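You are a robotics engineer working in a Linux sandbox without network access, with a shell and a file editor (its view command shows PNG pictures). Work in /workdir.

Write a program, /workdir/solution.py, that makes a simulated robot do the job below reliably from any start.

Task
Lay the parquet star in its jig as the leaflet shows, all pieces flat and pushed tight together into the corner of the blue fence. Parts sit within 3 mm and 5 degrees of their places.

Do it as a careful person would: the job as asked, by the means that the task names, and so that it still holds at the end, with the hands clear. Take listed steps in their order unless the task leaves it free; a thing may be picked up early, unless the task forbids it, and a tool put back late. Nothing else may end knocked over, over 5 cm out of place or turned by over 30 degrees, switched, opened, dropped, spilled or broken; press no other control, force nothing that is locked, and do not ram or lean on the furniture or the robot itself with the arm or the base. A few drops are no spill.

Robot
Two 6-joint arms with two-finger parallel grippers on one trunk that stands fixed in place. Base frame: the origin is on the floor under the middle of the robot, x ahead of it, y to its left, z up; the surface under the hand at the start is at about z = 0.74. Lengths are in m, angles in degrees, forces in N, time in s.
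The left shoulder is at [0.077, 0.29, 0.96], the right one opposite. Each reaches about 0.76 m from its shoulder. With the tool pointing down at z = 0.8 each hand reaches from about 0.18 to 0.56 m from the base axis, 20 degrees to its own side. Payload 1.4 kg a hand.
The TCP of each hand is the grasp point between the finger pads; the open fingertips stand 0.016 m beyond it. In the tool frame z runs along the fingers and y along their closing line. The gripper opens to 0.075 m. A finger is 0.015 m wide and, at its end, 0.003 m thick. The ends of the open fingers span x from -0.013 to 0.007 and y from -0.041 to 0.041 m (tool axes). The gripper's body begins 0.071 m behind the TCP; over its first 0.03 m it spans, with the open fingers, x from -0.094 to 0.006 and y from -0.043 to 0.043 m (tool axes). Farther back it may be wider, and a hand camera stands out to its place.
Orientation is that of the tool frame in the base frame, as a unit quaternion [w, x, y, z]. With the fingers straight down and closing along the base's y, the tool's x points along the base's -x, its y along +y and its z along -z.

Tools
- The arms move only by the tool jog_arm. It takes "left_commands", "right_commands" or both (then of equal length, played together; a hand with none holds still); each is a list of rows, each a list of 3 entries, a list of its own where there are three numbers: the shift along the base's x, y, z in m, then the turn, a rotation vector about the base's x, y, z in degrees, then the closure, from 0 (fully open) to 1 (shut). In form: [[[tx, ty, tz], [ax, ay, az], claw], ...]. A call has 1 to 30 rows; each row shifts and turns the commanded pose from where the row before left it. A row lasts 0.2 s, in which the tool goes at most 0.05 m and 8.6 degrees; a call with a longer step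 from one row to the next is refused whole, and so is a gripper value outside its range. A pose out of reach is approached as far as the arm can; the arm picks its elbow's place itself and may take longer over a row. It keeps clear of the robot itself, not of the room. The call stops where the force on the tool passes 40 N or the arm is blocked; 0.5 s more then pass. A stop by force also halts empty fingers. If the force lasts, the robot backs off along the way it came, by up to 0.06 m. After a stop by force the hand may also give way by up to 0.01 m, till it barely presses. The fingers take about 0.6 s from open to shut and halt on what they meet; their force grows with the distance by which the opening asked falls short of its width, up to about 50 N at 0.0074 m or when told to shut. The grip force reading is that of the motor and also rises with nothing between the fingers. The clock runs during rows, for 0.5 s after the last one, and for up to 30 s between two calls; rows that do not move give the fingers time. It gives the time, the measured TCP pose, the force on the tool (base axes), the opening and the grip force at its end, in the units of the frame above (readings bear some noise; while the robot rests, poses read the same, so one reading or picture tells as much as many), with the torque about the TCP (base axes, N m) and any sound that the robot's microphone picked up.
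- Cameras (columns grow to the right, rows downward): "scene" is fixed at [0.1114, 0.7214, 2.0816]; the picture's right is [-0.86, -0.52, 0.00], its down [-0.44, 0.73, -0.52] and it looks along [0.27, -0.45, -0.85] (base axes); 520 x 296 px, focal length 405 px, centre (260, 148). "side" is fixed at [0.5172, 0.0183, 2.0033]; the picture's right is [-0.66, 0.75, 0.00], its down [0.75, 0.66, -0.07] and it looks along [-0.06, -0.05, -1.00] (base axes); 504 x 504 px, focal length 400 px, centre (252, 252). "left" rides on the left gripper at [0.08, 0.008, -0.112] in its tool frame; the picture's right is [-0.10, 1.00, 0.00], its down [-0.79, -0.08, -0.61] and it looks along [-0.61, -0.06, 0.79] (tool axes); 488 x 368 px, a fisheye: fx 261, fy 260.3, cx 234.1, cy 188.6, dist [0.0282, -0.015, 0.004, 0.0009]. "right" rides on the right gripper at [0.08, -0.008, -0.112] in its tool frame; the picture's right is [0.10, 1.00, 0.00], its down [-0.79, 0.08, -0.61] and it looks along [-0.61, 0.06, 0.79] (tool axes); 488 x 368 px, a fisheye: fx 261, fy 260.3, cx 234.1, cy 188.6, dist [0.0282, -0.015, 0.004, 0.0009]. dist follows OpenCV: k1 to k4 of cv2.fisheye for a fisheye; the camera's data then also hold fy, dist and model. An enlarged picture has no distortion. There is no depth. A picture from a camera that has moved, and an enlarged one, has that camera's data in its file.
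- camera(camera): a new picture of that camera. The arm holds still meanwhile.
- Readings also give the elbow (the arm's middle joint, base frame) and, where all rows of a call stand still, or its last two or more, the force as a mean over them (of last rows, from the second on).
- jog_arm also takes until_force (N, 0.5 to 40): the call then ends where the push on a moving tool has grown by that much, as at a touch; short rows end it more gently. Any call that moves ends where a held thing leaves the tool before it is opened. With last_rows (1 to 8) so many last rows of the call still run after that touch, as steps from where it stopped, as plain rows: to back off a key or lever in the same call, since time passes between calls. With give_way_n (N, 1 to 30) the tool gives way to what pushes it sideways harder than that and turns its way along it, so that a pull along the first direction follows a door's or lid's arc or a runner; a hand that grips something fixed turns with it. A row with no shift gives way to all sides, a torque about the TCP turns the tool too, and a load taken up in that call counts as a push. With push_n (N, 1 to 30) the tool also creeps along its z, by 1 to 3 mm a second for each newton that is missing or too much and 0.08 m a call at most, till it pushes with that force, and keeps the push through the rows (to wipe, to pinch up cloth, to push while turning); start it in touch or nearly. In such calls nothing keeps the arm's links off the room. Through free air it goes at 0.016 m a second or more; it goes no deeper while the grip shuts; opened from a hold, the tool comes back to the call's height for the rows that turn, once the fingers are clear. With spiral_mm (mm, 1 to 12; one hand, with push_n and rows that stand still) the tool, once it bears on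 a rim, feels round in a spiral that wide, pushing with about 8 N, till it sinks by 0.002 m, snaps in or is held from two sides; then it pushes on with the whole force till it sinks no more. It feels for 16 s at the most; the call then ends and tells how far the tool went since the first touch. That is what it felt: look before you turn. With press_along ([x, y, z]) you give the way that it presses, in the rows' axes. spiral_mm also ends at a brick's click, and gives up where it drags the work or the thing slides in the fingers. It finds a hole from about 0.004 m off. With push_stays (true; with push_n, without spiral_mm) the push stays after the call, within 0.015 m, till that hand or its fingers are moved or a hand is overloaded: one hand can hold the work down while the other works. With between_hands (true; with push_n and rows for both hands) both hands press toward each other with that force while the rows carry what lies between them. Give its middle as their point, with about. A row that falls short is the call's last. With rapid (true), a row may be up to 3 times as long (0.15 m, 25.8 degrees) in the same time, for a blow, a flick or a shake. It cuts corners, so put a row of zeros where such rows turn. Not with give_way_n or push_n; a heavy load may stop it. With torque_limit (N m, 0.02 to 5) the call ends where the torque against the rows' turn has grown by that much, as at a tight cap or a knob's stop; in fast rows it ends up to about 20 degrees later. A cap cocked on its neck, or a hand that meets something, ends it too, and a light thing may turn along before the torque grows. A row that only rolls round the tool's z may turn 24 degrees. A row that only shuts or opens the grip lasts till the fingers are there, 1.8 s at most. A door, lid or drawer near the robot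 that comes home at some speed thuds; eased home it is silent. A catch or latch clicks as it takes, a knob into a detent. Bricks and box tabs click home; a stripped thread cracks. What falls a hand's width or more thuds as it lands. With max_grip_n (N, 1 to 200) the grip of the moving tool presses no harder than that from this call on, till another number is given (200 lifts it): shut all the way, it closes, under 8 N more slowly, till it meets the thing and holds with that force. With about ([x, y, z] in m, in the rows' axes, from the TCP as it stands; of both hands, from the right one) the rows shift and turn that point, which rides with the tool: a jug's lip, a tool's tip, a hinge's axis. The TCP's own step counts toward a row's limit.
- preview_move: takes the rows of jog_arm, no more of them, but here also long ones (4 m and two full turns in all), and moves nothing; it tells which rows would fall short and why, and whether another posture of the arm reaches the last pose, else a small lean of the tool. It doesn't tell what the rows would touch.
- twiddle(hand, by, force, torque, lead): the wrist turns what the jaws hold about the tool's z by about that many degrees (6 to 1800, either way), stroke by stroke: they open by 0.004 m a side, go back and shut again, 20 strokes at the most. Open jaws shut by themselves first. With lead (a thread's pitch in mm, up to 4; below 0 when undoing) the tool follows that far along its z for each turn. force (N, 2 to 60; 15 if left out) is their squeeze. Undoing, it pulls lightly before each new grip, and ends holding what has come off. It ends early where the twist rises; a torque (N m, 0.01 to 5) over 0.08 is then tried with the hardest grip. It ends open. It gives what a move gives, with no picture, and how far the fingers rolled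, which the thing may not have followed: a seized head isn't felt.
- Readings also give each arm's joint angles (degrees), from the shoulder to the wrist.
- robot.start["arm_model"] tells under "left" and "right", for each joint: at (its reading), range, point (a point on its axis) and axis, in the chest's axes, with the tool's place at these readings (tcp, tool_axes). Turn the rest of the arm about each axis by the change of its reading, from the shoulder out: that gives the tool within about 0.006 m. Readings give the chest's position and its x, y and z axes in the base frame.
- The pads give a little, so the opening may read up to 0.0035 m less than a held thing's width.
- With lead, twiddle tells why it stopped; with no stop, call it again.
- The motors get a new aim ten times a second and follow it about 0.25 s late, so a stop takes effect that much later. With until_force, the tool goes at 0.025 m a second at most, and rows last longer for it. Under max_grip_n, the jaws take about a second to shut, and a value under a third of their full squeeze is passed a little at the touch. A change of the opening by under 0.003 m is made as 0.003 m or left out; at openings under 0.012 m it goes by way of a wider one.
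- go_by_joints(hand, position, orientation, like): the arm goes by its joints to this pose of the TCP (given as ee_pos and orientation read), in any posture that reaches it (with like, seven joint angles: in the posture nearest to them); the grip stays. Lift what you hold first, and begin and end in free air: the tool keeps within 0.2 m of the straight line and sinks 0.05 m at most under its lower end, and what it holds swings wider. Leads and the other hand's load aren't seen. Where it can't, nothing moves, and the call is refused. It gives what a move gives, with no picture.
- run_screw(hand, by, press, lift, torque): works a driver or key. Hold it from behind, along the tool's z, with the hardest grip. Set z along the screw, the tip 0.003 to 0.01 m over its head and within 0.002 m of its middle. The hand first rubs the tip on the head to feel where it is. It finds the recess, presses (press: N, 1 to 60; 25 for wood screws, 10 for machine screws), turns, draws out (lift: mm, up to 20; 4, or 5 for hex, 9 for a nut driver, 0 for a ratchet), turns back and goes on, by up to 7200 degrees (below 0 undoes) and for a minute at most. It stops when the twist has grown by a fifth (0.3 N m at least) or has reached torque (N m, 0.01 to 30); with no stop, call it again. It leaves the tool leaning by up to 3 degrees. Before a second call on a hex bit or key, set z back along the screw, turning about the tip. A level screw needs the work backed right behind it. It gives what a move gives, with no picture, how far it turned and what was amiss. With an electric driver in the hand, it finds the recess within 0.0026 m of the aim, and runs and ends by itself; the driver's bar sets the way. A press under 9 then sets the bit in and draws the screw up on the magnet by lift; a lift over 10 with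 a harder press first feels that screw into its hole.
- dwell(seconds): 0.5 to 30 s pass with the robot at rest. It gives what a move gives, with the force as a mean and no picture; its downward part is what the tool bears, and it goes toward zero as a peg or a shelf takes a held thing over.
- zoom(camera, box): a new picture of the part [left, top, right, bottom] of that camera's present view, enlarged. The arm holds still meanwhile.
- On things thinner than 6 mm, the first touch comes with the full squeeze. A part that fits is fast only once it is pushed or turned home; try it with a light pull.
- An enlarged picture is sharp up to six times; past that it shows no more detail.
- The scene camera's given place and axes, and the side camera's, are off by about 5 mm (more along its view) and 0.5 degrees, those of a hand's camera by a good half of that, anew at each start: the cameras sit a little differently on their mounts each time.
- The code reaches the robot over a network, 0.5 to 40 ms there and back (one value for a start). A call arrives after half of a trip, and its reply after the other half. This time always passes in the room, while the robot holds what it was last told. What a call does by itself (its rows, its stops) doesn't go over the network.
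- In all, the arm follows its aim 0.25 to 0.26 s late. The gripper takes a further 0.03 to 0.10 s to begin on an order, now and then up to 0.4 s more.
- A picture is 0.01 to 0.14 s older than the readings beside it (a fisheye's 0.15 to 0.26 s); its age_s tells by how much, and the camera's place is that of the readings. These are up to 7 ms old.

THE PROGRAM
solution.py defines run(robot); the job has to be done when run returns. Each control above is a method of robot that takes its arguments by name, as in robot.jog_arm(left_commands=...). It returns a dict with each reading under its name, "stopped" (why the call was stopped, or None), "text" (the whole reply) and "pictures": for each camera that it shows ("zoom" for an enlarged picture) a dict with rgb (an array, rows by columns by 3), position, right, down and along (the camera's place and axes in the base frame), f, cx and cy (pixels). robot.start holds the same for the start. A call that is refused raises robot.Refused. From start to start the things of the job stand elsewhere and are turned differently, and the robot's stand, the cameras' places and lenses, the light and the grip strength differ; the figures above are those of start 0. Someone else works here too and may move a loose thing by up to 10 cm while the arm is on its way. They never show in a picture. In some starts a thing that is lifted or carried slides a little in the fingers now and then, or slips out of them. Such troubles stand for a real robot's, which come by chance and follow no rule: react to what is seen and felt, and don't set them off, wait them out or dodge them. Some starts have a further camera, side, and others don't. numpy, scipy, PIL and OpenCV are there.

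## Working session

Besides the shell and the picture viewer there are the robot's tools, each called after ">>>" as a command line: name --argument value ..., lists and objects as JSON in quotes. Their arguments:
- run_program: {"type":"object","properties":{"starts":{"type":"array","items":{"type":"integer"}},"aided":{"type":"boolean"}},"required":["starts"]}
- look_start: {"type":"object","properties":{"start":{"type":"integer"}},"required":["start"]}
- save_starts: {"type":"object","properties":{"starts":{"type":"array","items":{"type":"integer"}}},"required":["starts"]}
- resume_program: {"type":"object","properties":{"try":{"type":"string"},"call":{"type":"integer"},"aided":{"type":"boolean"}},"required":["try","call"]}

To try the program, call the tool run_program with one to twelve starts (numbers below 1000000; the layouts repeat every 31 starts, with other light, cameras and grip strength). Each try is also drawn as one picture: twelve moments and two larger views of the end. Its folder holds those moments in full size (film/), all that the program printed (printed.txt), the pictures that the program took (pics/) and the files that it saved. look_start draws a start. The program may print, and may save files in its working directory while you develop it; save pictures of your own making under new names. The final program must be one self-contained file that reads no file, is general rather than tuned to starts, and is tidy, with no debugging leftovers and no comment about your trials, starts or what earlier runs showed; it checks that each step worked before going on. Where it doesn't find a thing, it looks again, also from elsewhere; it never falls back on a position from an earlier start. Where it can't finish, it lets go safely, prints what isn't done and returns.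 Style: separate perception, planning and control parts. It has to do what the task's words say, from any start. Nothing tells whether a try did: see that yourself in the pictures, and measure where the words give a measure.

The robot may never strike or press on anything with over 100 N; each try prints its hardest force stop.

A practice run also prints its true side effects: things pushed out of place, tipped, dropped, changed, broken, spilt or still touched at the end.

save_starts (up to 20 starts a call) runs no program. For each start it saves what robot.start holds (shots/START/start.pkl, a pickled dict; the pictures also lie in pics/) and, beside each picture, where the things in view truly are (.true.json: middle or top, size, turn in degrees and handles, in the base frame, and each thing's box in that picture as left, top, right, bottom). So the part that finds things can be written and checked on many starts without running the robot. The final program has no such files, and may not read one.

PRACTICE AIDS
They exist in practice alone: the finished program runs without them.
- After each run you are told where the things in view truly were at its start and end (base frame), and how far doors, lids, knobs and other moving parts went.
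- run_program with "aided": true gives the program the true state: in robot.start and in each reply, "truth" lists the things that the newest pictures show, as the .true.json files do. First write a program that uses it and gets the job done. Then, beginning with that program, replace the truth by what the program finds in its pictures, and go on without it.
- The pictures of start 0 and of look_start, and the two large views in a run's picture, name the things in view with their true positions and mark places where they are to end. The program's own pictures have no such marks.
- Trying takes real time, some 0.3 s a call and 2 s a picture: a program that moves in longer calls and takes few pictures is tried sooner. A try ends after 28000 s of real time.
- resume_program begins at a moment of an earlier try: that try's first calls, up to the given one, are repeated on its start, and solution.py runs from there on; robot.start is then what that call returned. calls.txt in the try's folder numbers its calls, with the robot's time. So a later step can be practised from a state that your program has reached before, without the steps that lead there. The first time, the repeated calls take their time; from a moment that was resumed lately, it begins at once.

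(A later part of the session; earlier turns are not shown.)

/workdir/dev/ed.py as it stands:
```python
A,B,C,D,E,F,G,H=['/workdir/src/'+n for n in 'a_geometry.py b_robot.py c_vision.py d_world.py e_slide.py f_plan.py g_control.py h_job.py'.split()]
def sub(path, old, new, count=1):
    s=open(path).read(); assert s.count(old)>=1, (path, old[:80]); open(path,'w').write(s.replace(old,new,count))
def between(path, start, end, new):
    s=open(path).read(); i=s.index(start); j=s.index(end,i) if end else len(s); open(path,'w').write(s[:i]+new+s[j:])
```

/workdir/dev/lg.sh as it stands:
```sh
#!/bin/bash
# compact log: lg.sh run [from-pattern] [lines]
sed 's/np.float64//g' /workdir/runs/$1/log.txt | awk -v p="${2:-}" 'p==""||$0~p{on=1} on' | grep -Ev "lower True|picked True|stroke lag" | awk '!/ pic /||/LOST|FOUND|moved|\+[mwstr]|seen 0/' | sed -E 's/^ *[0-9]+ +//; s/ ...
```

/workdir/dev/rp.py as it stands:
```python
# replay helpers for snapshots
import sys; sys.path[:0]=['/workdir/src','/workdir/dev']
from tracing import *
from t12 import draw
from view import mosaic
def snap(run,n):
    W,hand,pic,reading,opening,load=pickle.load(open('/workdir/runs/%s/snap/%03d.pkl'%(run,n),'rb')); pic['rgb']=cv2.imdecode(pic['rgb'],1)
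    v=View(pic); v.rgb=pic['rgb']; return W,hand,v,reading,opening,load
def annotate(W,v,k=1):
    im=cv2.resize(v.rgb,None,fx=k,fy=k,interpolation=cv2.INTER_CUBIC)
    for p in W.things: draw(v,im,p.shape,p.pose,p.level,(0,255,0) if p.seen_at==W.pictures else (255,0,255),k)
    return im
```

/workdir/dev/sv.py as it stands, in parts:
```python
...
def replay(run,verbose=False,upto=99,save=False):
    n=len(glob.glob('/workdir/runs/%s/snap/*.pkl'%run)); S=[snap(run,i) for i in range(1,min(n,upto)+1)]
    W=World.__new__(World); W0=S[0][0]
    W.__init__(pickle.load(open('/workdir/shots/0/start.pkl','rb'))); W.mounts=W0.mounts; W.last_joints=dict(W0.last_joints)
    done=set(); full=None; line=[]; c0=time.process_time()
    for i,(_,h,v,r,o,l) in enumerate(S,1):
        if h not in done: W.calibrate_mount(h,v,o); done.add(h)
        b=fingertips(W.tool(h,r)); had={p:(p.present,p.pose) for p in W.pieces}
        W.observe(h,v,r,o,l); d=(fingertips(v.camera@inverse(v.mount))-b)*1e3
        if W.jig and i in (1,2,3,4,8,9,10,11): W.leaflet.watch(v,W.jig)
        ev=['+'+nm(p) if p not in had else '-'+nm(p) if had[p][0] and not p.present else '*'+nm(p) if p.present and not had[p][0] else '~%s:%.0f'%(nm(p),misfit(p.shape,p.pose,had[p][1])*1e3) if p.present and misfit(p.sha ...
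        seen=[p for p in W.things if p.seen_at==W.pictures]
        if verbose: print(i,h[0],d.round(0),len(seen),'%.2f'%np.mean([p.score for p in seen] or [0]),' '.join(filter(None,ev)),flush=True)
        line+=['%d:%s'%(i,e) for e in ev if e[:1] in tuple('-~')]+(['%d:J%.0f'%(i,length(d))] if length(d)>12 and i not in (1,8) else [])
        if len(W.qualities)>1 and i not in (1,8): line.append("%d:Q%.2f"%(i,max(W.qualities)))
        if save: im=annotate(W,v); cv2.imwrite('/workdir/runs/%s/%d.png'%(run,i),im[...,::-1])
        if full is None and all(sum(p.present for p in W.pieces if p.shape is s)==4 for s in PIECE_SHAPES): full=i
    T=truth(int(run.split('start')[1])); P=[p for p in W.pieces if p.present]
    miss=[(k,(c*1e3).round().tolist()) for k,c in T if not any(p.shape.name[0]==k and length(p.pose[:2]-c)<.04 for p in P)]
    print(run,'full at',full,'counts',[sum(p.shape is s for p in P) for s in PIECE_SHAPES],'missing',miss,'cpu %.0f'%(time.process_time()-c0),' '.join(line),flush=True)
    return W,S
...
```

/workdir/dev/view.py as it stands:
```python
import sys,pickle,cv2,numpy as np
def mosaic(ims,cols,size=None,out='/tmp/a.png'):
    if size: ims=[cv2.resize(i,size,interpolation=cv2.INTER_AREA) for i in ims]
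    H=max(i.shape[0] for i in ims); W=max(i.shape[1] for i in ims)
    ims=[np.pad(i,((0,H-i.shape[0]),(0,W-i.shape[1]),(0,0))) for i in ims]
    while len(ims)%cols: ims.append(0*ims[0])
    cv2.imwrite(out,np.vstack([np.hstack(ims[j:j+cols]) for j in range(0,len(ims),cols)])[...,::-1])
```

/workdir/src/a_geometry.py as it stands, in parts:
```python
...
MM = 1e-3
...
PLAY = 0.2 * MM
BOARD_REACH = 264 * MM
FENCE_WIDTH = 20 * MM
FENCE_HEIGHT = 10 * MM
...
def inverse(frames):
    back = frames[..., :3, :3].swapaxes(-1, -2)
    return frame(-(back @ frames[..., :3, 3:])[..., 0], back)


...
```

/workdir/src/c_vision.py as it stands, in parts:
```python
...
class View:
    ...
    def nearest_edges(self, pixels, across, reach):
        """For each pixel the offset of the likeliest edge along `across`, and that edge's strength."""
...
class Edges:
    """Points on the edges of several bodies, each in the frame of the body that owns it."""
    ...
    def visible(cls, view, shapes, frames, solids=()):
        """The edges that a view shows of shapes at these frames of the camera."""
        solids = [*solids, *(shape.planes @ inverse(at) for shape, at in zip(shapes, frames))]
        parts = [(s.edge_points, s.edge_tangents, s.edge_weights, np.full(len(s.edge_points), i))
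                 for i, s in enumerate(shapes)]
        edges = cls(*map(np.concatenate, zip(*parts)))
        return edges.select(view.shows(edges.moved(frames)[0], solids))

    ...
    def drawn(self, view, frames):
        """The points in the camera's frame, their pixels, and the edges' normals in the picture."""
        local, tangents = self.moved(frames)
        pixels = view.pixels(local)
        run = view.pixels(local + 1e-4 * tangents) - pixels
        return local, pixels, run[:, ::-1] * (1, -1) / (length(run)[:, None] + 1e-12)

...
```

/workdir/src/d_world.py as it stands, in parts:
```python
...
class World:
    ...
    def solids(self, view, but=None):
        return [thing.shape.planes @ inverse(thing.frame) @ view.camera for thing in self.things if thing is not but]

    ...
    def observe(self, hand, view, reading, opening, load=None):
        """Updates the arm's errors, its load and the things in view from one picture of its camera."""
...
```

```bash
cd /workdir; ls shots | head -3; f=$(ls shots/*/pics/*left.true.json shots/*/*left.true.json 2>/dev/null| head -1); echo $f; head -c 1500 $f; echo; cat dev/t12.py | head -30; grep -h "carried False" runs/019_*/log.txt | wc -l; grep -h "held" runs/019_*/log.txt | sed 's/.*held//' | awk '{gsub(/[\[\]]/," "); if ($1<0.5 || $2*$2+$4*$4>25 || $5*$5>36) print}' | head -30
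```

```text
0
1
10
shots/0/pics/000_left.true.json
{"time_s": 0.0, "things": [{"name": "maple diamond", "centre": [0.348, 0.192, 0.749], "size": [0.101, 0.042, 0.019], "yaw": -89.0, "tilt": 0, "foot_top_z": [0.74, 0.759], "box": [246, 81, 325, 118]}, {"name": "walnut diamond", "centre": [0.294, -0.284, 0.749], "size": [0.101, 0.042, 0.019], "yaw": -91.0, "tilt": 0, "foot_top_z": [0.74, 0.759], "box": [-23, 102, 16, 137]}, {"name": "maple diamond", "centre": [0.3, -0.109, 0.749], "size": [0.101, 0.042, 0.019], "yaw": -67.0, "tilt": 0, "foot_top_z": [0.74, 0.759], "box": [47, 77, 91, 120]}, {"name": "walnut diamond", "centre": [0.452, -0.273, 0.749], "size": [0.101, 0.042, 0.019], "yaw": -81.0, "tilt": 0, "foot_top_z": [0.74, 0.759], "box": [22, 177, 54, 199]}, {"name": "maple diamond", "centre": [0.326, -0.421, 0.749], "size": [0.101, 0.042, 0.019], "yaw": -84.0, "tilt": 0, "foot_top_z": [0.74, 0.759], "box": [-43, 134, -19, 160]}, {"name": "walnut diamond", "centre": [0.294, 0.362, 0.749], "size": [0.101, 0.042, 0.019], "yaw": -44.0, "tilt": 0, "foot_top_z": [0.74, 0.759], "box": [366, 23, 444, 99]}, {"name": "maple diamond", "centre": [0.39, -0.42, 0.749], "size": [0.101, 0.042, 0.019], "yaw": -92.0, "tilt": 0, "foot_top_z": [0.74, 0.759], "box": [-30, 161, -3, 183]}, {"name": "walnut diamond", "centre": [0.405, 0.343, 0.749], "size": [0.101, 0.042, 0.019], "yaw": -89.0, "tilt": 0, "foot_top_z": [0.74, 0.759], "box": [349, 115, 411, 149]}, {"name": "oak square", "centre": [0.423, 0.159, 0.749], "size": [0.055, 0.055, 0.019],
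import sys; sys.path[:0]=['/workdir/src','/workdir/dev']
from c_vision import *
from view import mosaic
import pickle,json,time
np.set_printoptions(suppress=True,linewidth=160,precision=2)
def balance(v):
    G=np.stack(np.meshgrid(np.arange(.25,.7,.01),np.arange(-.6,.6,.01),[.74]),-1).reshape(-1,3); L=v.local(G[abs(G[:,1])>.2]); L=L[v.shows(L)]
    c=v.sample(v.pixels(L)); c=c[c[:,0]>np.median(c[:,0])-.15]; v.colours-=np.median(c,0)
def draw(v,im,shape,pose,level,col,k=1):
    P=v.pixels(v.local(apply(lying(pose,level),raised(along(closed(shape.outline),.004)[0],shape.height))))
    cv2.polylines(im,[np.int32((P*k+(k-1)/2)*16)],True,col,1,cv2.LINE_AA,4)
if __name__=='__main__':
  ims=[];J=[]
  for i in range(31):
    s=pickle.load(open('/workdir/shots/%d/start.pkl'%i,'rb')); v=View(s['pictures']['side']); balance(v)
    t=time.time()
    pv=PlanView(v,(.2,-.4),(.9,.4),.762); ok=(abs(pv.grid[...,0]-.61)<.14)&(abs(pv.grid[...,1]-.11)<.16); ok[::2]=False; ok[:,::2]=False
    f=pv.best_poses(JIG,ok,np.arange(-6,7,2)*DEG)
    if f:
        p=refine_pose(v,JIG,f[0],TABLE,[]); L=inverse(v.camera)@lying(p,TABLE); c=v.sample(v.pixels(apply(L,raised(JIG.core,JIG.height))))
        print(i,(p*[1e3,1e3,1/DEG]).round(1),np.round(appraise(v,JIG,L,[]),2),np.median(c,0),round(time.time()-t,2))
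    else: print(i,None)
79
 0.86  -6.14  0.22  3.11  -0.7
 0.95   3.75 -0.05  6.06  0.4
 0.57   0.02 -0.23 -5.53  -0.1
 0.92  -5.31 -1.55  3.8   -0.6
 0.90    2.23   0.61 -10.48  -5.8
 0.94  0.37 0.04 5.26  -0.2
 0.81   3.45  0.42 -7.99  -1.2
 0.92  -1.02 -1.02 -7.41  -3.5
 0.92   5.8   0.24 -4.95  -1.4
```

```bash
cd /workdir; ls runs/019_start65/film runs/019_start65/pics | head -30; tail -3 runs/019_start65/log.txt | cut -c1-700; cat runs/019_start65/printed.txt | head; python - <<'E'
import json
d=json.load(open('/workdir/shots/0/pics/000_side.true.json'))
for t in d['things']: 
    if 'diamond' not in t['name']: print(t)
print([k for k in d])
E
```

```text
runs/019_start65/film:
00_0s.png
01_61s.png
02_120s.png
03_205s.png
04_329s.png
05_525s.png
06_729s.png
07_958s.png
08_1183s.png
09_1459s.png
10_1807s.png
11_2142s.png

runs/019_start65/pics:
000_left.json
000_left.png
000_right.json
000_right.png
000_scene.json
000_scene.png
000_side.json
000_side.png
003_left.json
003_left.png
005_left.json
005_left.png
008_left.json
008_left.png
010_left.json
1390    pushed (519,-169,-2) miss [ 1.04 -0.85] -0.4 | A(0.2,1.9,-0.1) B(1.5,0.9,-0.0) S1(1.2,0.7,0.4) T2(1.3,0.4,-0.1) D2(1.1,1.0,-0.6) D4(0.7,0.7,-0.2) D3(-1.5,1.1,-0.2) S3(-1.3,0.5,0.1) D6(1.5,0.7,-0.1) S2(0.2,1.1,-0.1) D8(0.2,1.2,-0.6) D7(0.7,2.0,0.6) S4(1.3,1.1,0.6) T4(-1.1,0.1,0.1) C(2.1,-0.9,-0.2) D(-0.6,-1.1,0.4)
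1392 DONE {'carry': 25, 'push': 62, 'fetch': 5, 'search': 1} cpu 246
1392 A(0.2,1.9,-0.1) B(1.5,0.9,-0.0) S1(1.2,0.7,0.4) T1(-0.2,0.4,-0.0) T2(1.3,0.4,-0.1) D1(0.2,0.9,-0.1) D2(1.1,1.0,-0.6) D4(0.7,0.7,-0.2) D3(-1.5,1.1,-0.2) S3(-1.3,0.5,0.1) D6(1.5,0.7,-0.1) S2(0.2,1.1,-0.1) D5(-0.2,-0.7,-0.1) D8(0.2,1.2,-0.6) D7(0.7,2.0,0.6) S4(1.3,1.1,0.6) T3(-0.8,-0.2,0.1) T4(-1.1,0.1,0.1) C(2.1,-0.9,-0.2) D(-0.6,-1.1,0.4)
DONE {'carry': 25, 'push': 62, 'fetch': 5, 'search': 1} cpu 246 max err 2.3
{'name': 'oak square', 'centre': [0.423, 0.159, 0.749], 'size': [0.055, 0.055, 0.019], 'yaw': -91.0, 'tilt': 0, 'foot_top_z': [0.74, 0.759], 'box': [296, 277, 321, 302]}
{'name': 'cherry triangle', 'centre': [0.48, 0.324, 0.749], 'size': [0.077, 0.038, 0.019], 'yaw': 0.0, 'tilt': 0, 'foot_top_z': [0.74, 0.759], 'box': [324, 325, 342, 344]}
{'name': 'ash border strip', 'centre': [0.551, 0.271, 0.749], 'size': [0.243, 0.028, 0.019], 'yaw': -90.0, 'tilt': 0, 'foot_top_z': [0.74, 0.759], 'box': [282, 315, 342, 369]}
{'name': 'oak square', 'centre': [0.571, -0.252, 0.749], 'size': [0.055, 0.055, 0.019], 'yaw': -137.0, 'tilt': 0, 'foot_top_z': [0.74, 0.759], 'box': [169, 229, 188, 248]}
{'name': 'cherry triangle', 'centre': [0.477, -0.382, 0.749], 'size': [0.077, 0.038, 0.019], 'yaw': -25.0, 'tilt': 0, 'foot_top_z': [0.74, 0.759], 'box': [154, 180, 177, 196]}
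{'name': 'ash border strip', 'centre': [0.562, -0.43, 0.749], 'size': [0.243, 0.028, 0.019], 'yaw': 91.0, 'tilt': 0, 'foot_top_z': [0.74, 0.759], 'box': [107, 178, 166, 228]}
{'name': 'oak square', 'centre': [0.467, 0.24, 0.749], 'size': [0.055, 0.055, 0.019], 'yaw': -103.0, 'tilt': 0, 'foot_top_z': [0.74, 0.759], 'box': [307, 305, 332, 330]}
{'name': 'cherry triangle', 'centre': [0.509, 0.457, 0.749], 'size': [0.077, 0.038, 0.019], 'yaw': -157.0, 'tilt': 0, 'foot_top_z': [0.74, 0.759], 'box': [358, 364, 374, 389]}
['time_s', 'things']
```

```bash
cd /workdir; cat > dev/t44.py <<'E'
from rp import *
import glob
# per-picture free fit: jig + laid pieces (free poses), residuals of jig edges by line
def edge_res(W,v):
    things=[t for t in W.things if t is W.jig or t.level==BOARD]
    fr=inverse(v.camera)@np.array([t.frame for t in things])
    E=Edges.visible(v,[t.shape for t in things],fr,[s for t,s in zip(W.things,W.solids(v)) if t not in things])
    local,px,ac=E.drawn(v,fr); off,st=v.nearest_edges(px,ac,3)
    # metric offset along the horizontal outward normal
    n=np.c_[E.tangents[:,1],-E.tangents[:,0],0*off]
    E2=Edges(E.points+1e-4*n,E.tangents,E.weights,E.owners); sl=((E2.drawn(v,fr)[1]-px)*ac).sum(1)/1e-4
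    return things,E,off,st,sl
R={}
for run in ('019_start65','019_start62','019_start73'):
    n=len(glob.glob('/workdir/runs/%s/snap/*'%run))
    for i in range(1,min(n,200),3):
        W,hand,v,reading,opening,load=snap(run,i); W.observe(hand,v,reading,opening,load)
        if not W.jig or W.jig.seen_at!=W.pictures: continue
        things,E,off,st,sl=edge_res(W,v)
        k=things.index(W.jig); m=(E.owners==k)&(st>.1)
        laid=len(things)>3
        for p,t,o,s in zip(E.points[m],E.tangents[m],off[m],sl[m]):
            ax=int(abs(t[0])>.5); key=(laid,'xy'[ax],round(p[ax]*1e3),round(p[2]*1e3))
            sign=np.sign(t[1]) if ax==0 else -np.sign(t[0])
            if abs(s)>200: R.setdefault(key,[]).append((o/s*sign*1e3,o*np.sign(s)*sign))
for k in sorted(R):
    a=np.array(R[k])
    if len(a)>40: print(k,len(a),'mm %.2f (iqr %.2f)  px %.2f'%(np.median(a[:,0]),np.subtract(*np.percentile(a[:,0],[75,25])),np.median(a[:,1])))
E
cd dev; time python t44.py
```

```text
(False, 'x', -264, 0) 77 mm 0.10 (iqr 1.37)  px 0.06
(False, 'x', -264, 12) 272 mm -0.15 (iqr 0.76)  px -0.10
(False, 'x', 0, 12) 291 mm 0.82 (iqr 2.36)  px 0.57
(False, 'x', 0, 22) 267 mm -0.55 (iqr 4.69)  px -0.41
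(False, 'x', 20, 22) 521 mm -0.15 (iqr 0.69)  px -0.10
(False, 'y', -264, 12) 222 mm -0.12 (iqr 0.90)  px -0.06
(False, 'y', 0, 12) 122 mm 1.43 (iqr 1.38)  px 0.70
(False, 'y', 0, 22) 396 mm 0.48 (iqr 0.97)  px 0.31
(False, 'y', 20, 0) 298 mm 0.83 (iqr 1.44)  px 0.48
(False, 'y', 20, 12) 623 mm -0.18 (iqr 0.38)  px -0.11
(False, 'y', 20, 22) 416 mm 0.06 (iqr 2.57)  px 0.05
(True, 'x', -264, 0) 80 mm 0.07 (iqr 0.33)  px 0.06
(True, 'x', -264, 12) 848 mm -0.13 (iqr 0.42)  px -0.13
(True, 'x', -264, 22) 52 mm -0.05 (iqr 0.28)  px -0.05
(True, 'x', 0, 12) 113 mm 1.70 (iqr 0.98)  px 1.09
(True, 'x', 0, 22) 217 mm 0.76 (iqr 1.84)  px 0.52
(True, 'x', 20, 22) 2029 mm 0.09 (iqr 0.53)  px 0.06
(True, 'y', -264, 0) 66 mm -0.22 (iqr 0.62)  px -0.16
(True, 'y', -264, 12) 1170 mm 0.11 (iqr 0.75)  px 0.07
(True, 'y', -264, 22) 78 mm 0.05 (iqr 0.36)  px 0.04
(True, 'y', 0, 12) 89 mm 0.90 (iqr 1.14)  px 0.79
(True, 'y', 0, 22) 98 mm 0.65 (iqr 0.75)  px 0.54
(True, 'y', 20, 0) 237 mm 0.23 (iqr 1.99)  px 0.25
(True, 'y', 20, 12) 519 mm -0.14 (iqr 0.33)  px -0.12
(True, 'y', 20, 22) 1774 mm 0.08 (iqr 0.43)  px 0.07
real	1m20.840s
user	1m20.039s
sys	0m0.481s
```

```bash
cd /workdir; python - <<'E'
import sys; sys.path[:0]=['/workdir/dev']
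from ed import *
sub(A,"BOARD_REACH = 264 * MM","BOARD_REACH = 265 * MM"); sub(A,"FENCE_WIDTH = 20 * MM","FENCE_WIDTH = 19 * MM")
sub('/workdir/dev/t44.py',"W,hand,v,reading,opening,load=snap(run,i); W.observe","W,hand,v,reading,opening,load=snap(run,i)\n        if W.jig: W.state[W.jig.index[:2]]+=MM\n        W.observe")
E
cd dev; python t44.py | grep True
```

```text
(True, 'x', -265, 0) 65 mm 0.08 (iqr 0.28)  px 0.07
(True, 'x', -265, 12) 831 mm -0.14 (iqr 0.41)  px -0.13
(True, 'x', -265, 22) 52 mm -0.04 (iqr 0.29)  px -0.04
(True, 'x', 0, 12) 107 mm 0.64 (iqr 0.82)  px 0.39
(True, 'x', 0, 22) 235 mm 0.06 (iqr 2.39)  px 0.05
(True, 'x', 19, 22) 2002 mm 0.11 (iqr 0.52)  px 0.07
(True, 'y', -265, 0) 66 mm -0.25 (iqr 0.60)  px -0.18
(True, 'y', -265, 12) 1142 mm 0.11 (iqr 0.77)  px 0.07
(True, 'y', -265, 22) 77 mm 0.02 (iqr 0.46)  px 0.02
(True, 'y', 0, 12) 140 mm -0.03 (iqr 0.60)  px -0.03
(True, 'y', 0, 22) 403 mm -0.19 (iqr 0.48)  px -0.21
(True, 'y', 19, 0) 236 mm 0.30 (iqr 2.02)  px 0.31
(True, 'y', 19, 12) 519 mm -0.09 (iqr 0.31)  px -0.08
(True, 'y', 19, 22) 1746 mm 0.09 (iqr 0.44)  px 0.07
```

View /workdir/runs/019_start65/film.png

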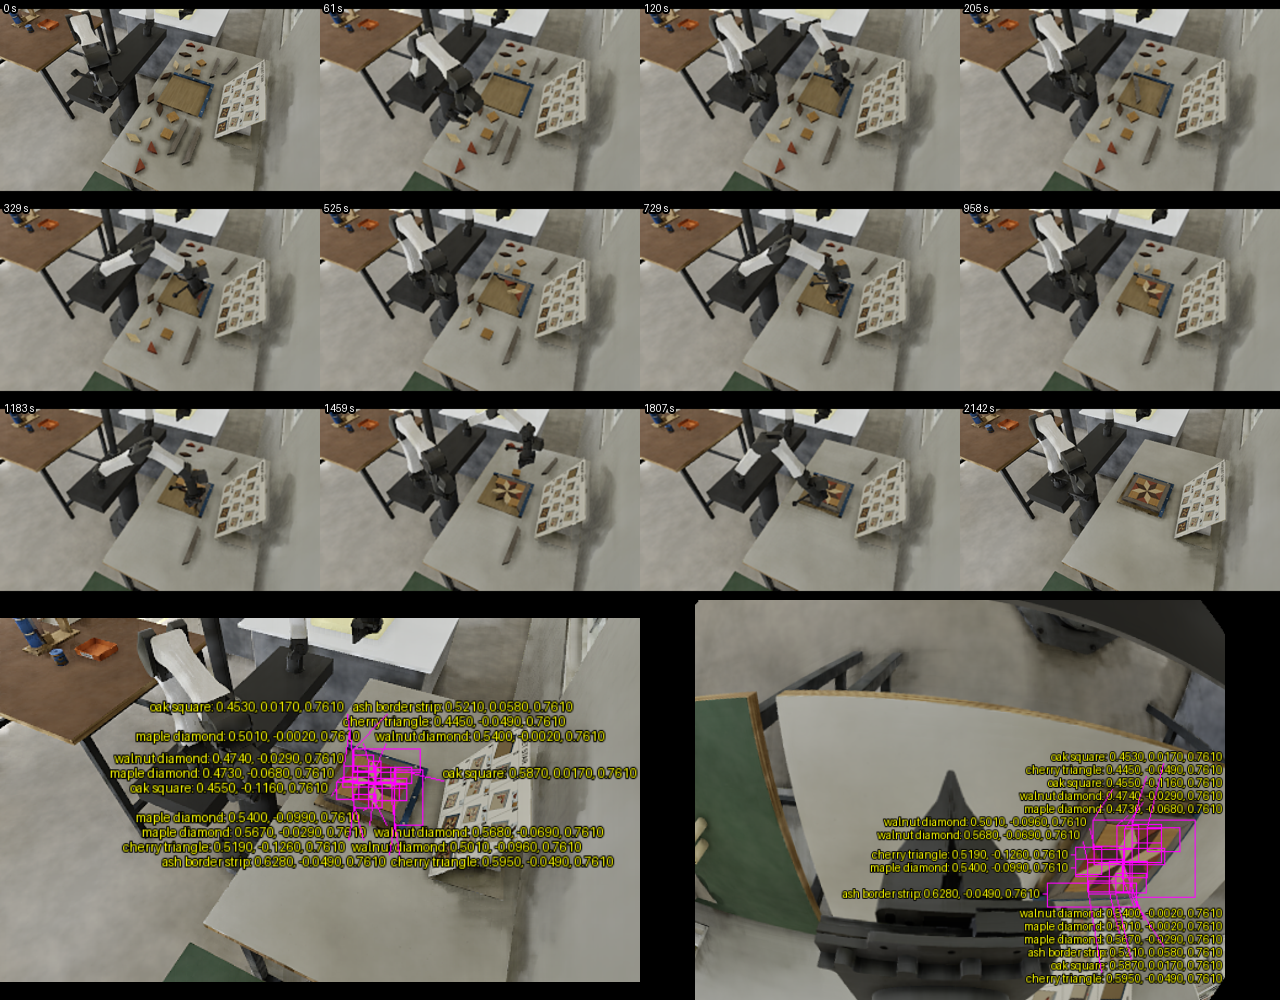

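```bash
cd /workdir; W=150 dev/lg.sh 019_start67 "===== S1" 75; echo; for r in 62 65 73; do echo $r; grep -E "LOST|FOUND|SEARCH|pic.* \+" runs/019_start$r/log.txt | tail -n +8 | sed -E 's/tip \[[^]]*\] //; s/  +/ /g' | cut -c1-130 | head -14; done
```

```text
===== S1
pic 50 r seen 3 0.8 LOST s12 0.6
pic 53 r seen 5 0.8 FOUND w2(500,331,111)
CARRY right s4 (393,68,86) (397,68,749 h-4 t45 r0) open 73 -> (-64,-70,90) final cost 2.1
pic 55 r seen 7 0.7 J0.7 s4 moved 5
carried True off [3.4 3.0] -0.4
PUSH right s4 (625,-0,89) (627,-41,761 h-7 t41 r0) open 0 by [ 5. 30.] gain 11.6 expect (631,12,89)
pushed (627,12,89) miss [-3.9 -0.3 ] 0.1 | S1(-3.8,0.5,-0.7)
PUSH right s4 (627,12,89) (587,-6,761 h-1 t34 r0) open 27 by [21. -6.] gain 2.8 expect (631,11,89)
pushed (632,11,90) miss [ 0.5 -0.3 ] 0.3 | S1(1.0,0.1,0.3)
===== T1
CARRY left t8 (461,481,-87) (467,485,749 h93 t45 r0) open 57 -> (-136,-121,90) final cost 7.6
carried True off [0.3 4.4] -0.1
PUSH right t8 (550,-50,89) (526,-36,762 h44 t43 r0) open 0 by [ 78. -18.] gain 67.6 expect (621,-64,98)
pic 62 r seen 9 0.7 J0.7 t8 moved 19
pushed (608,-77,95) miss [-12.8 -13.4] -3.1 | S1(1.2,0.3,0.2) T1(-36.5,-23.3,5.2)
PUSH right t8 (608,-77,95) (575,-84,762 h43 t47 r0) open 27 by [48. 28.] gain 40.4 expect (646,-55,89)
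pic 63 r seen 8 0.8 J0.8 t8 moved 16
pushed (634,-55,109) miss [-12.0 -0.5] 19.9 | A(0.9,0.7,-0.1) S1(1.2,0.3,0.1) T1(-10.6,-0.6,19.9)
PUSH right t8 (634,-55,109) (609,-44,762 h11 t51 r0) open 0 by [26. 9.] gain 11.2 expect (645,-56,90)
pic 64 r seen 8 0.8 J0.7 t8 moved 6
pushed (641,-58,98) miss [-4.1 -2. ] 8.7 | A(0.9,0.7,-0.1) S1(1.3,0.4,0.2) T1(-4.0,-3.2,9.0)
PUSH right t8 (641,-58,98) (610,-71,762 h32 t45 r0) open 0 by [ 8. 12.] gain 4.5 expect (644,-55,91)
pic 65 r seen 8 0.7 J0.7 LOST w2 0.6
pushed (643,-55,95) miss [-1.4 -0.1] 3.1 | A(0.9,0.8,-0.1) S1(1.3,0.2,0.4) T1(-1.7,-0.6,5.2)
PUSH right t8 (643,-55,95) (607,-60,762 h56 t52 r0) open 0 by [19. -6.] gain 1.0 expect (645,-54,92)
pushed (643,-55,94) miss [-2.1 -0.3] 2.3 | A(0.9,0.8,-0.1) S1(1.4,0.3,0.4) T1(-1.6,-0.0,4.4)
PUSH right t8 (643,-55,94) (625,-32,762 h22 t48 r0) open 0 by [20. 9.] gain 1.2 expect (644,-55,90)
pushed (644,-55,94) miss [-0.5 -0.3] 3.8 | A(0.9,1.0,-0.2) S1(1.5,0.3,0.2) T1(-1.0,-0.5,4.1)
===== T2
CARRY right t16 (570,-554,-168) (574,-560,748 h12 t35 r0) open 57 -> (-133,-53,-180) final cost 1.5
carried True off [1.5 2.5] 0.8
PUSH right t16 (554,17,-180) (571,-19,762 h-1 t50 r0) open 0 by [-7. 27.] gain 6.2 expect (553,27,179)
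pushed (554,26,179) miss [ 0.4 -0.8] -0.5 | A(0.8,1.0,-0.2) S1(1.3,0.3,0.0) T1(-1.0,-0.5,3.9)
===== D1
pic 72 r seen 3 0.7 FOUND t17(468,-538,-101)
CARRY right m19 (391,-538,83) (392,-540,748 h-74 t35 r0) open 57 -> (-93,-108,-158) final cost 2.2
pic 73 r seen 6 0.6 r15 moved 12 held 0.8 [ 1.1 0.5 -3.5 ] -1.0
pic 74 r seen 11 0.7 J0.6 m19 moved 6
carried True off [3.7 2.7] 0.4
PUSH left m19 (596,-39,-158) (545,-66,761 h-54 t38 r0) open 0 by [33. 14.] gain 14.2 expect (612,-35,-158)
pic 76 l seen 5 0.8 J0.8 LOST w11 0.8
pushed (612,-35,-159) miss [0.0 0.2] -1.1 | A(0.7,0.9,-0.1) B(-11.9,0.6,-0.0) S1(1.2,0.9,-0.2) D1(1.3,1.3,-1.3)
PUSH right r15 (554,53,179) (423,64,762 h14 t45 r0) open 0 by [30. -1.] gain 10.8 expect (565,52,179)
pushed (568,52,179) miss [ 2.9 -0.0] 0.1 | B(2.5,0.6,0.0) S1(1.1,0.5,-0.2) D1(0.9,0.8,-1.0)
PUSH right r15 (568,52,179) (505,29,762 h23 t49 r0) open 0 by [-16. 18.] gain 1.1 expect (566,52,179)
pic 79 r seen 11 0.8 J0.6 LOST w9 0.9
pushed (566,52,179) miss [ 0.7 -0.1] -0.1 | A(0.2,1.3,0.0) B(0.9,0.5,-0.1) S1(0.9,0.5,-0.4) D1(0.7,0.8,-1.1)
===== D2
CARRY right w18 (377,-394,55) (378,-394,747 h33 t24 r0) open 57 -> (-150,-122,67) final cost 5.0
carried True off [-3.2 -1.3] 0.3
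pic 83 l seen 12 0.8 J0.7 FOUND w11(454,-249,3)
PUSH left w18 (532,-58,67) (503,-89,762 h-2 t42 r0) open 27 by [59. 55.] gain 63.9 expect (583,-12,68)
pic 84 l seen 9 0.8 J0.6 t8 moved 19 w18 moved 69 m19 moved 17
pushed (563,-78,59) miss [-19.5 -66.2] -9.0 | A(0.1,1.3,-0.1) B(1.0,0.9,0.1) S1(0.9,0.9,-0.1) T1(-0.1,-20.5,1.3) D1(9.3,-12.3,18.0) D2(-20.0,-70.2,-8.
PUSH left w18 (563,-78,59) (542,-133,762 h-18 t44 r0) open 0 by [31. 74.] gain 62.3 expect (585,-8,67)
pushed (585,-8,68) miss [0.0 0.4] 1.2 | A(-0.0,1.3,-0.2) B(1.0,1.0,0.0) S1(0.9,1.0,0.1) T1(0.4,-22.2,-0.3) T2(-11.3,0.3,-0.7) D1(10.0,-12.1,18.3) D2(1
PUSH right t8 (645,-78,89) (650,-121,762 h47 t45 r0) open 0 by [ 2. 48.] gain 36.8 expect (645,-55,90)
pushed (645,-55,90) miss [0.7 0.0] -0.4 | A(0.6,1.3,-0.1) B(1.1,0.9,-0.0) T1(0.9,1.3,0.6) T2(-11.5,0.3,-0.6)
PUSH right t16 (554,26,179) (526,10,761 h42 t33 r0) open 36 by [27. 17.] gain 9.0 expect (566,26,179)
pushed (568,26,179) miss [ 1.8 -0.3] 0.1 | A(0.4,1.6,-0.1) B(1.1,0.8,0.0) T1(0.9,1.2,0.5) T2(2.4,0.8,0.1) D2(0.8,0.6,0.4)
fetch ['t16']
PUSH left t16 (567,26,179) (531,17,760 h1 t26 r0) open 0 by [-0. 0.] gain -0.0 expect (567,26,179)
pushed (567,26,179) miss [ 0.1 -0.4] -0.2 | A(0.3,1.5,-0.1) B(1.2,0.8,0.0) T1(0.7,0.9,0.3) D2(1.0,0.6,0.3)
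fetch ['t16']
PUSH left t16 (567,26,179) (553,-1,761 h-31 t35 r0) open 0 by [-0. 0.] gain -0.0 expect (567,26,179)
pic 91 l seen 9 0.8 J0.6 LOST s13 0.6
pushed (567,26,179) miss [-0.5 0.3] -0.1 | A(0.0,1.4,-0.1) B(1.2,0.9,0.0) D2(0.9,0.5,0.3)
===== D4
CARRY left m1 (414,207,87) (414,206,747 h-70 t24 r0) open 57 -> (-149,-83,113) final cost 1.3
carried True off [-0.5 1.8] -0.7
PUSH right m1 (535,-15,111) (522,-50,759 h44 t19 r0) open 36 by [16. 12.] gain 9.3 expect (546,-8,111)
pushed (545,-10,111) miss [-0.8 -1.7] 0.1 | A(0.3,1.5,-0.2) B(1.1,0.9,0.1) T1(0.8,1.0,0.2) D2(-0.1,-0.8,-1.2) T2(2.2,0.9,-0.2) D4(-0.4,-1.4,-0.5)
===== D3
CARRY right w11 (454,-249,2) (455,-249,747 h25 t24 r0) open 57 -> (-86,-155,-22) final cost 1.7

62
 39 pic 11 r seen 7 0.86 J0.68 w10 moved 4 t12 moved 5 r13 moved 5 +s14(474,-558,81) +r15(561,-432,91)
 42 pic 12 r seen 8 0.84 J0.82 +m16(391,-419,87)
 46 pic 13 r seen 10 0.85 +m17(325,-420,95) +w18(295,-283,88) +t19(313,-539,105)
 210 pic 36 l seen 2 0.86 LOST t2 0.59
 216 pic 38 l seen 5 0.76 FOUND t2(458,405,-157)
 327 pic 53 l seen 9 0.80 J0.74 LOST w10 0.91
 339 pic 55 l seen 8 0.84 J0.69 LOST w18 0.81 held 0.76 [-0.07 0.2 0.9 ] 0.8
 343 pic 56 l seen 12 0.83 J0.72 FOUND w10(453,-278,99)
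 361 pic 58 r seen 4 0.91 FOUND w18(294,-284,88)
 662 pic 88 r seen 13 0.88 J0.86 LOST w9 0.91
 766 pic 97 l seen 12 0.86 J0.82 LOST w18 0.91
65
 170 pic 29 r seen 7 0.80 J0.80 LOST w8 0.95
 224 pic 37 r seen 7 0.75 J0.74 LOST s2 0.66
 243 pic 40 r seen 11 0.80 J0.82 FOUND s2(525,272,51)
 415 pic 62 r seen 10 0.79 J0.57 LOST w10 0.88
 471 pic 69 r seen 4 0.81 FOUND w10(412,-250,114)
 553 pic 79 l seen 7 0.89 LOST w10 0.81
 620 SEARCH, have 18
 635 pic 93 l seen 15 0.86 FOUND w8(382,320,7)
 667 pic 103 l seen 13 0.83 J0.69 FOUND w10(413,-249,114)
73
 45 pic 11 r seen 6 0.78 J0.68 r2 moved 4 s10 moved 5 s11 moved 8 r12 moved 10 r13 moved 4 +t14(554,-532,170)
 48 pic 12 r seen 10 0.78 J0.74 r13 moved 4 +m15(392,-360,100) +w16(296,-160,79)
 52 pic 13 r seen 9 0.80 t14 moved 5 +w17(285,-297,98) +t18(361,-530,157)
 54 pic 14 r seen 7 0.77 +m19(287,-419,83)
 127 pic 24 l seen 3 0.77 J0.76 LOST w16 0.83
 193 pic 33 r seen 3 0.76 FOUND w16(305,-164,83)
 220 pic 36 l seen 6 0.79 J0.57 LOST t0 0.67 held 0.92 [ 5.8 0.24 -4.95] -1.4
 239 pic 39 r seen 7 0.79 J0.66 LOST w4 0.66
 275 pic 44 l seen 4 0.77 LOST w17 0.67
 314 pic 49 l seen 3 0.86 FOUND w4(449,281,166)
 341 pic 53 l seen 9 0.84 J0.70 r13 moved 6 LOST m15 0.81
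 400 pic 60 l seen 10 0.85 J0.66 LOST w16 0.52
 469 pic 69 l seen 4 0.85 FOUND t0(675,330,161)
 565 SEARCH, have 17
```

```bash
cd /workdir; python - <<'E'
import sys,cv2; sys.path[:0]=['/workdir/dev']
from view import mosaic
L=[(65,29),(65,62),(65,79),(62,53),(62,88),(73,24),(73,44),(67,83),(67,84)]
ims=[cv2.imread('/workdir/runs/019_start%d/%d.jpg'%k)[...,::-1].copy() for k in L]
for im,n in zip(ims,L): cv2.putText(im,str(n),(4,14),0,.5,(255,255,0),1)
mosaic(ims,3)
E
```

```text
(no output)
```

View /tmp/a.png

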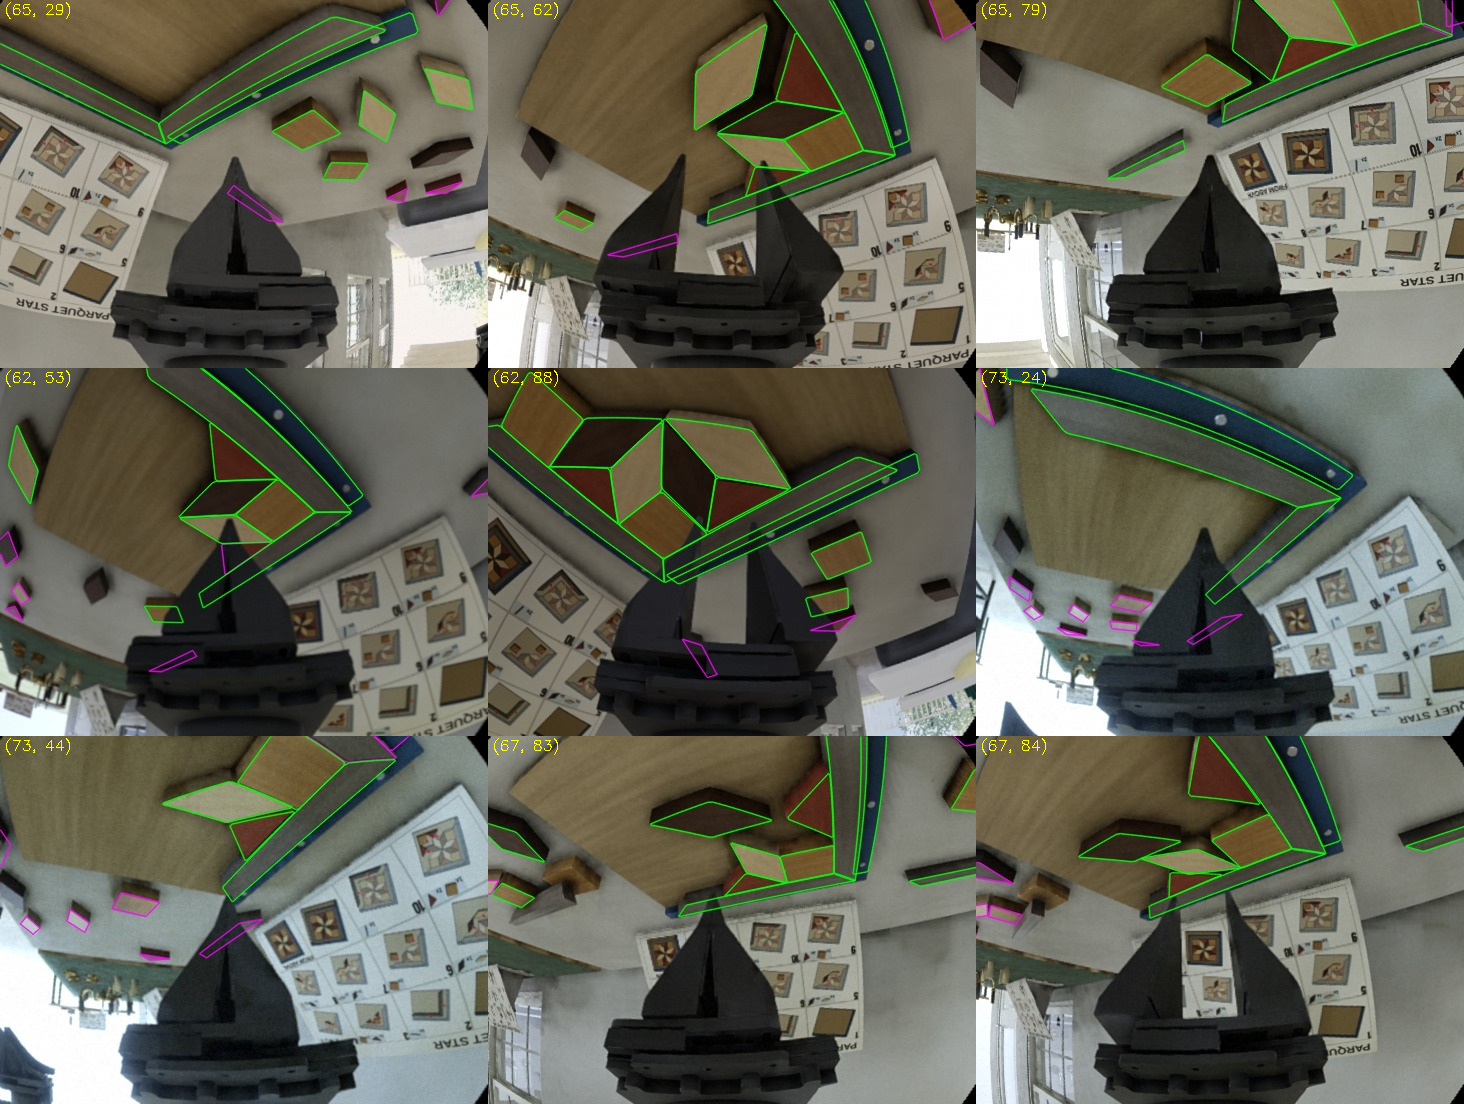

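```bash
cd /workdir; grep -A6 "pic 83 " runs/019_start67/log.txt | cut -c1-200; grep -h "stroke lag" runs/019_*/log.txt | sed 's/[][]/ /g' | awk '{l=sqrt($4*$4+$5*$5); f=sqrt($8*$8+$9*$9); n++; L[int(l/2)]++; Z[int($6+10)]++; F[int(f/5)]++} END{for(i=0;i<10;i++)printf "lag%d:%d ",2*i,L[i]; print ""; for(i=4;i<20;i++)printf "z%d:%d ",i-10,Z[i]; print ""; for(i=0;i<9;i++)printf "F%d:%d ",5*i,F[i]; print ""}'; W=150 dev/lg.sh 019_start67 "===== D3" 400 | grep -E "=====|CARRY|fetch|UNFIN" | cut -c1-120| uniq -c | head -50
```

```text
 537       pic 83 l tip [0.68 1.1  0.36] seen 12 0.81 J0.74 FOUND w11(454,-249,3)
 538 PUSH left w18 (532,-58,67) (503,-89,762 h-2 t42 r0) open 27 by [59. 55.] gain 63.9 expect (583,-12,68)
 540     lower True [-0.43  0.95  1.99] F [0.3 1.1 1.4]
 543     stroke lag [-1.2   0.2   0.61] F [-1.7  0.9  1.1]
 546       pic 84 l tip [-1.21 -1.47 -0.42] seen 9 0.84 J0.67 t8 moved 19 w18 moved 69 m19 moved 17
 546    pushed (563,-78,59) miss [-19.58 -66.24] -9.0 | A(0.1,1.3,-0.1) B(1.0,0.9,0.1) S1(0.9,0.9,-0.1) T1(-0.1,-20.5,1.3) D1(9.3,-12.3,18.0) D2(-20.0,-70.2,-8.0)
 548 PUSH left w18 (563,-78,59) (542,-133,762 h-18 t44 r0) open 0 by [31. 74.] gain 62.3 expect (585,-8,67)
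lag0:83 lag2:54 lag4:30 lag6:26 lag8:15 lag10:12 lag12:15 lag14:7 lag16:2 lag18:3 
z-6:1 z-5:8 z-4:5 z-3:8 z-2:27 z-1:32 z0:65 z1:58 z2:37 z3:5 z4:1 z5:1 z6:0 z7:0 z8:0 z9:0 
F0:120 F5:108 F10:20 F15:0 F20:1 F25:0 F30:0 F35:0 F40:0 
      1 ===== D3
      1 CARRY right w11 (454,-249,2) (455,-249,747 h25 t24 r0) open 57 -> (-86,-155,-22) final cost 1.7
      1 ===== S2
      1 CARRY left s3 (573,206,78) (572,207,746 h-12 t12 r0) open 73 -> (-310,-39,81) STAGE cost 5.9
      1 CARRY right s3 (374,30,80) (375,30,747 h-10 t24 r0) open 73 -> (-67,-202,90) final cost 1.7
      1 CARRY right s3 (376,29,80) (377,29,747 h-10 t24 r0) open 73 -> (-67,-202,90) final cost 1.7
     20 fetch ['t16']
      1 UNFINISHED piece 10 of 20 (oak square) could not be laid {'fetch': 28, 'push': 55, 'carry': 21} cpu 212
```

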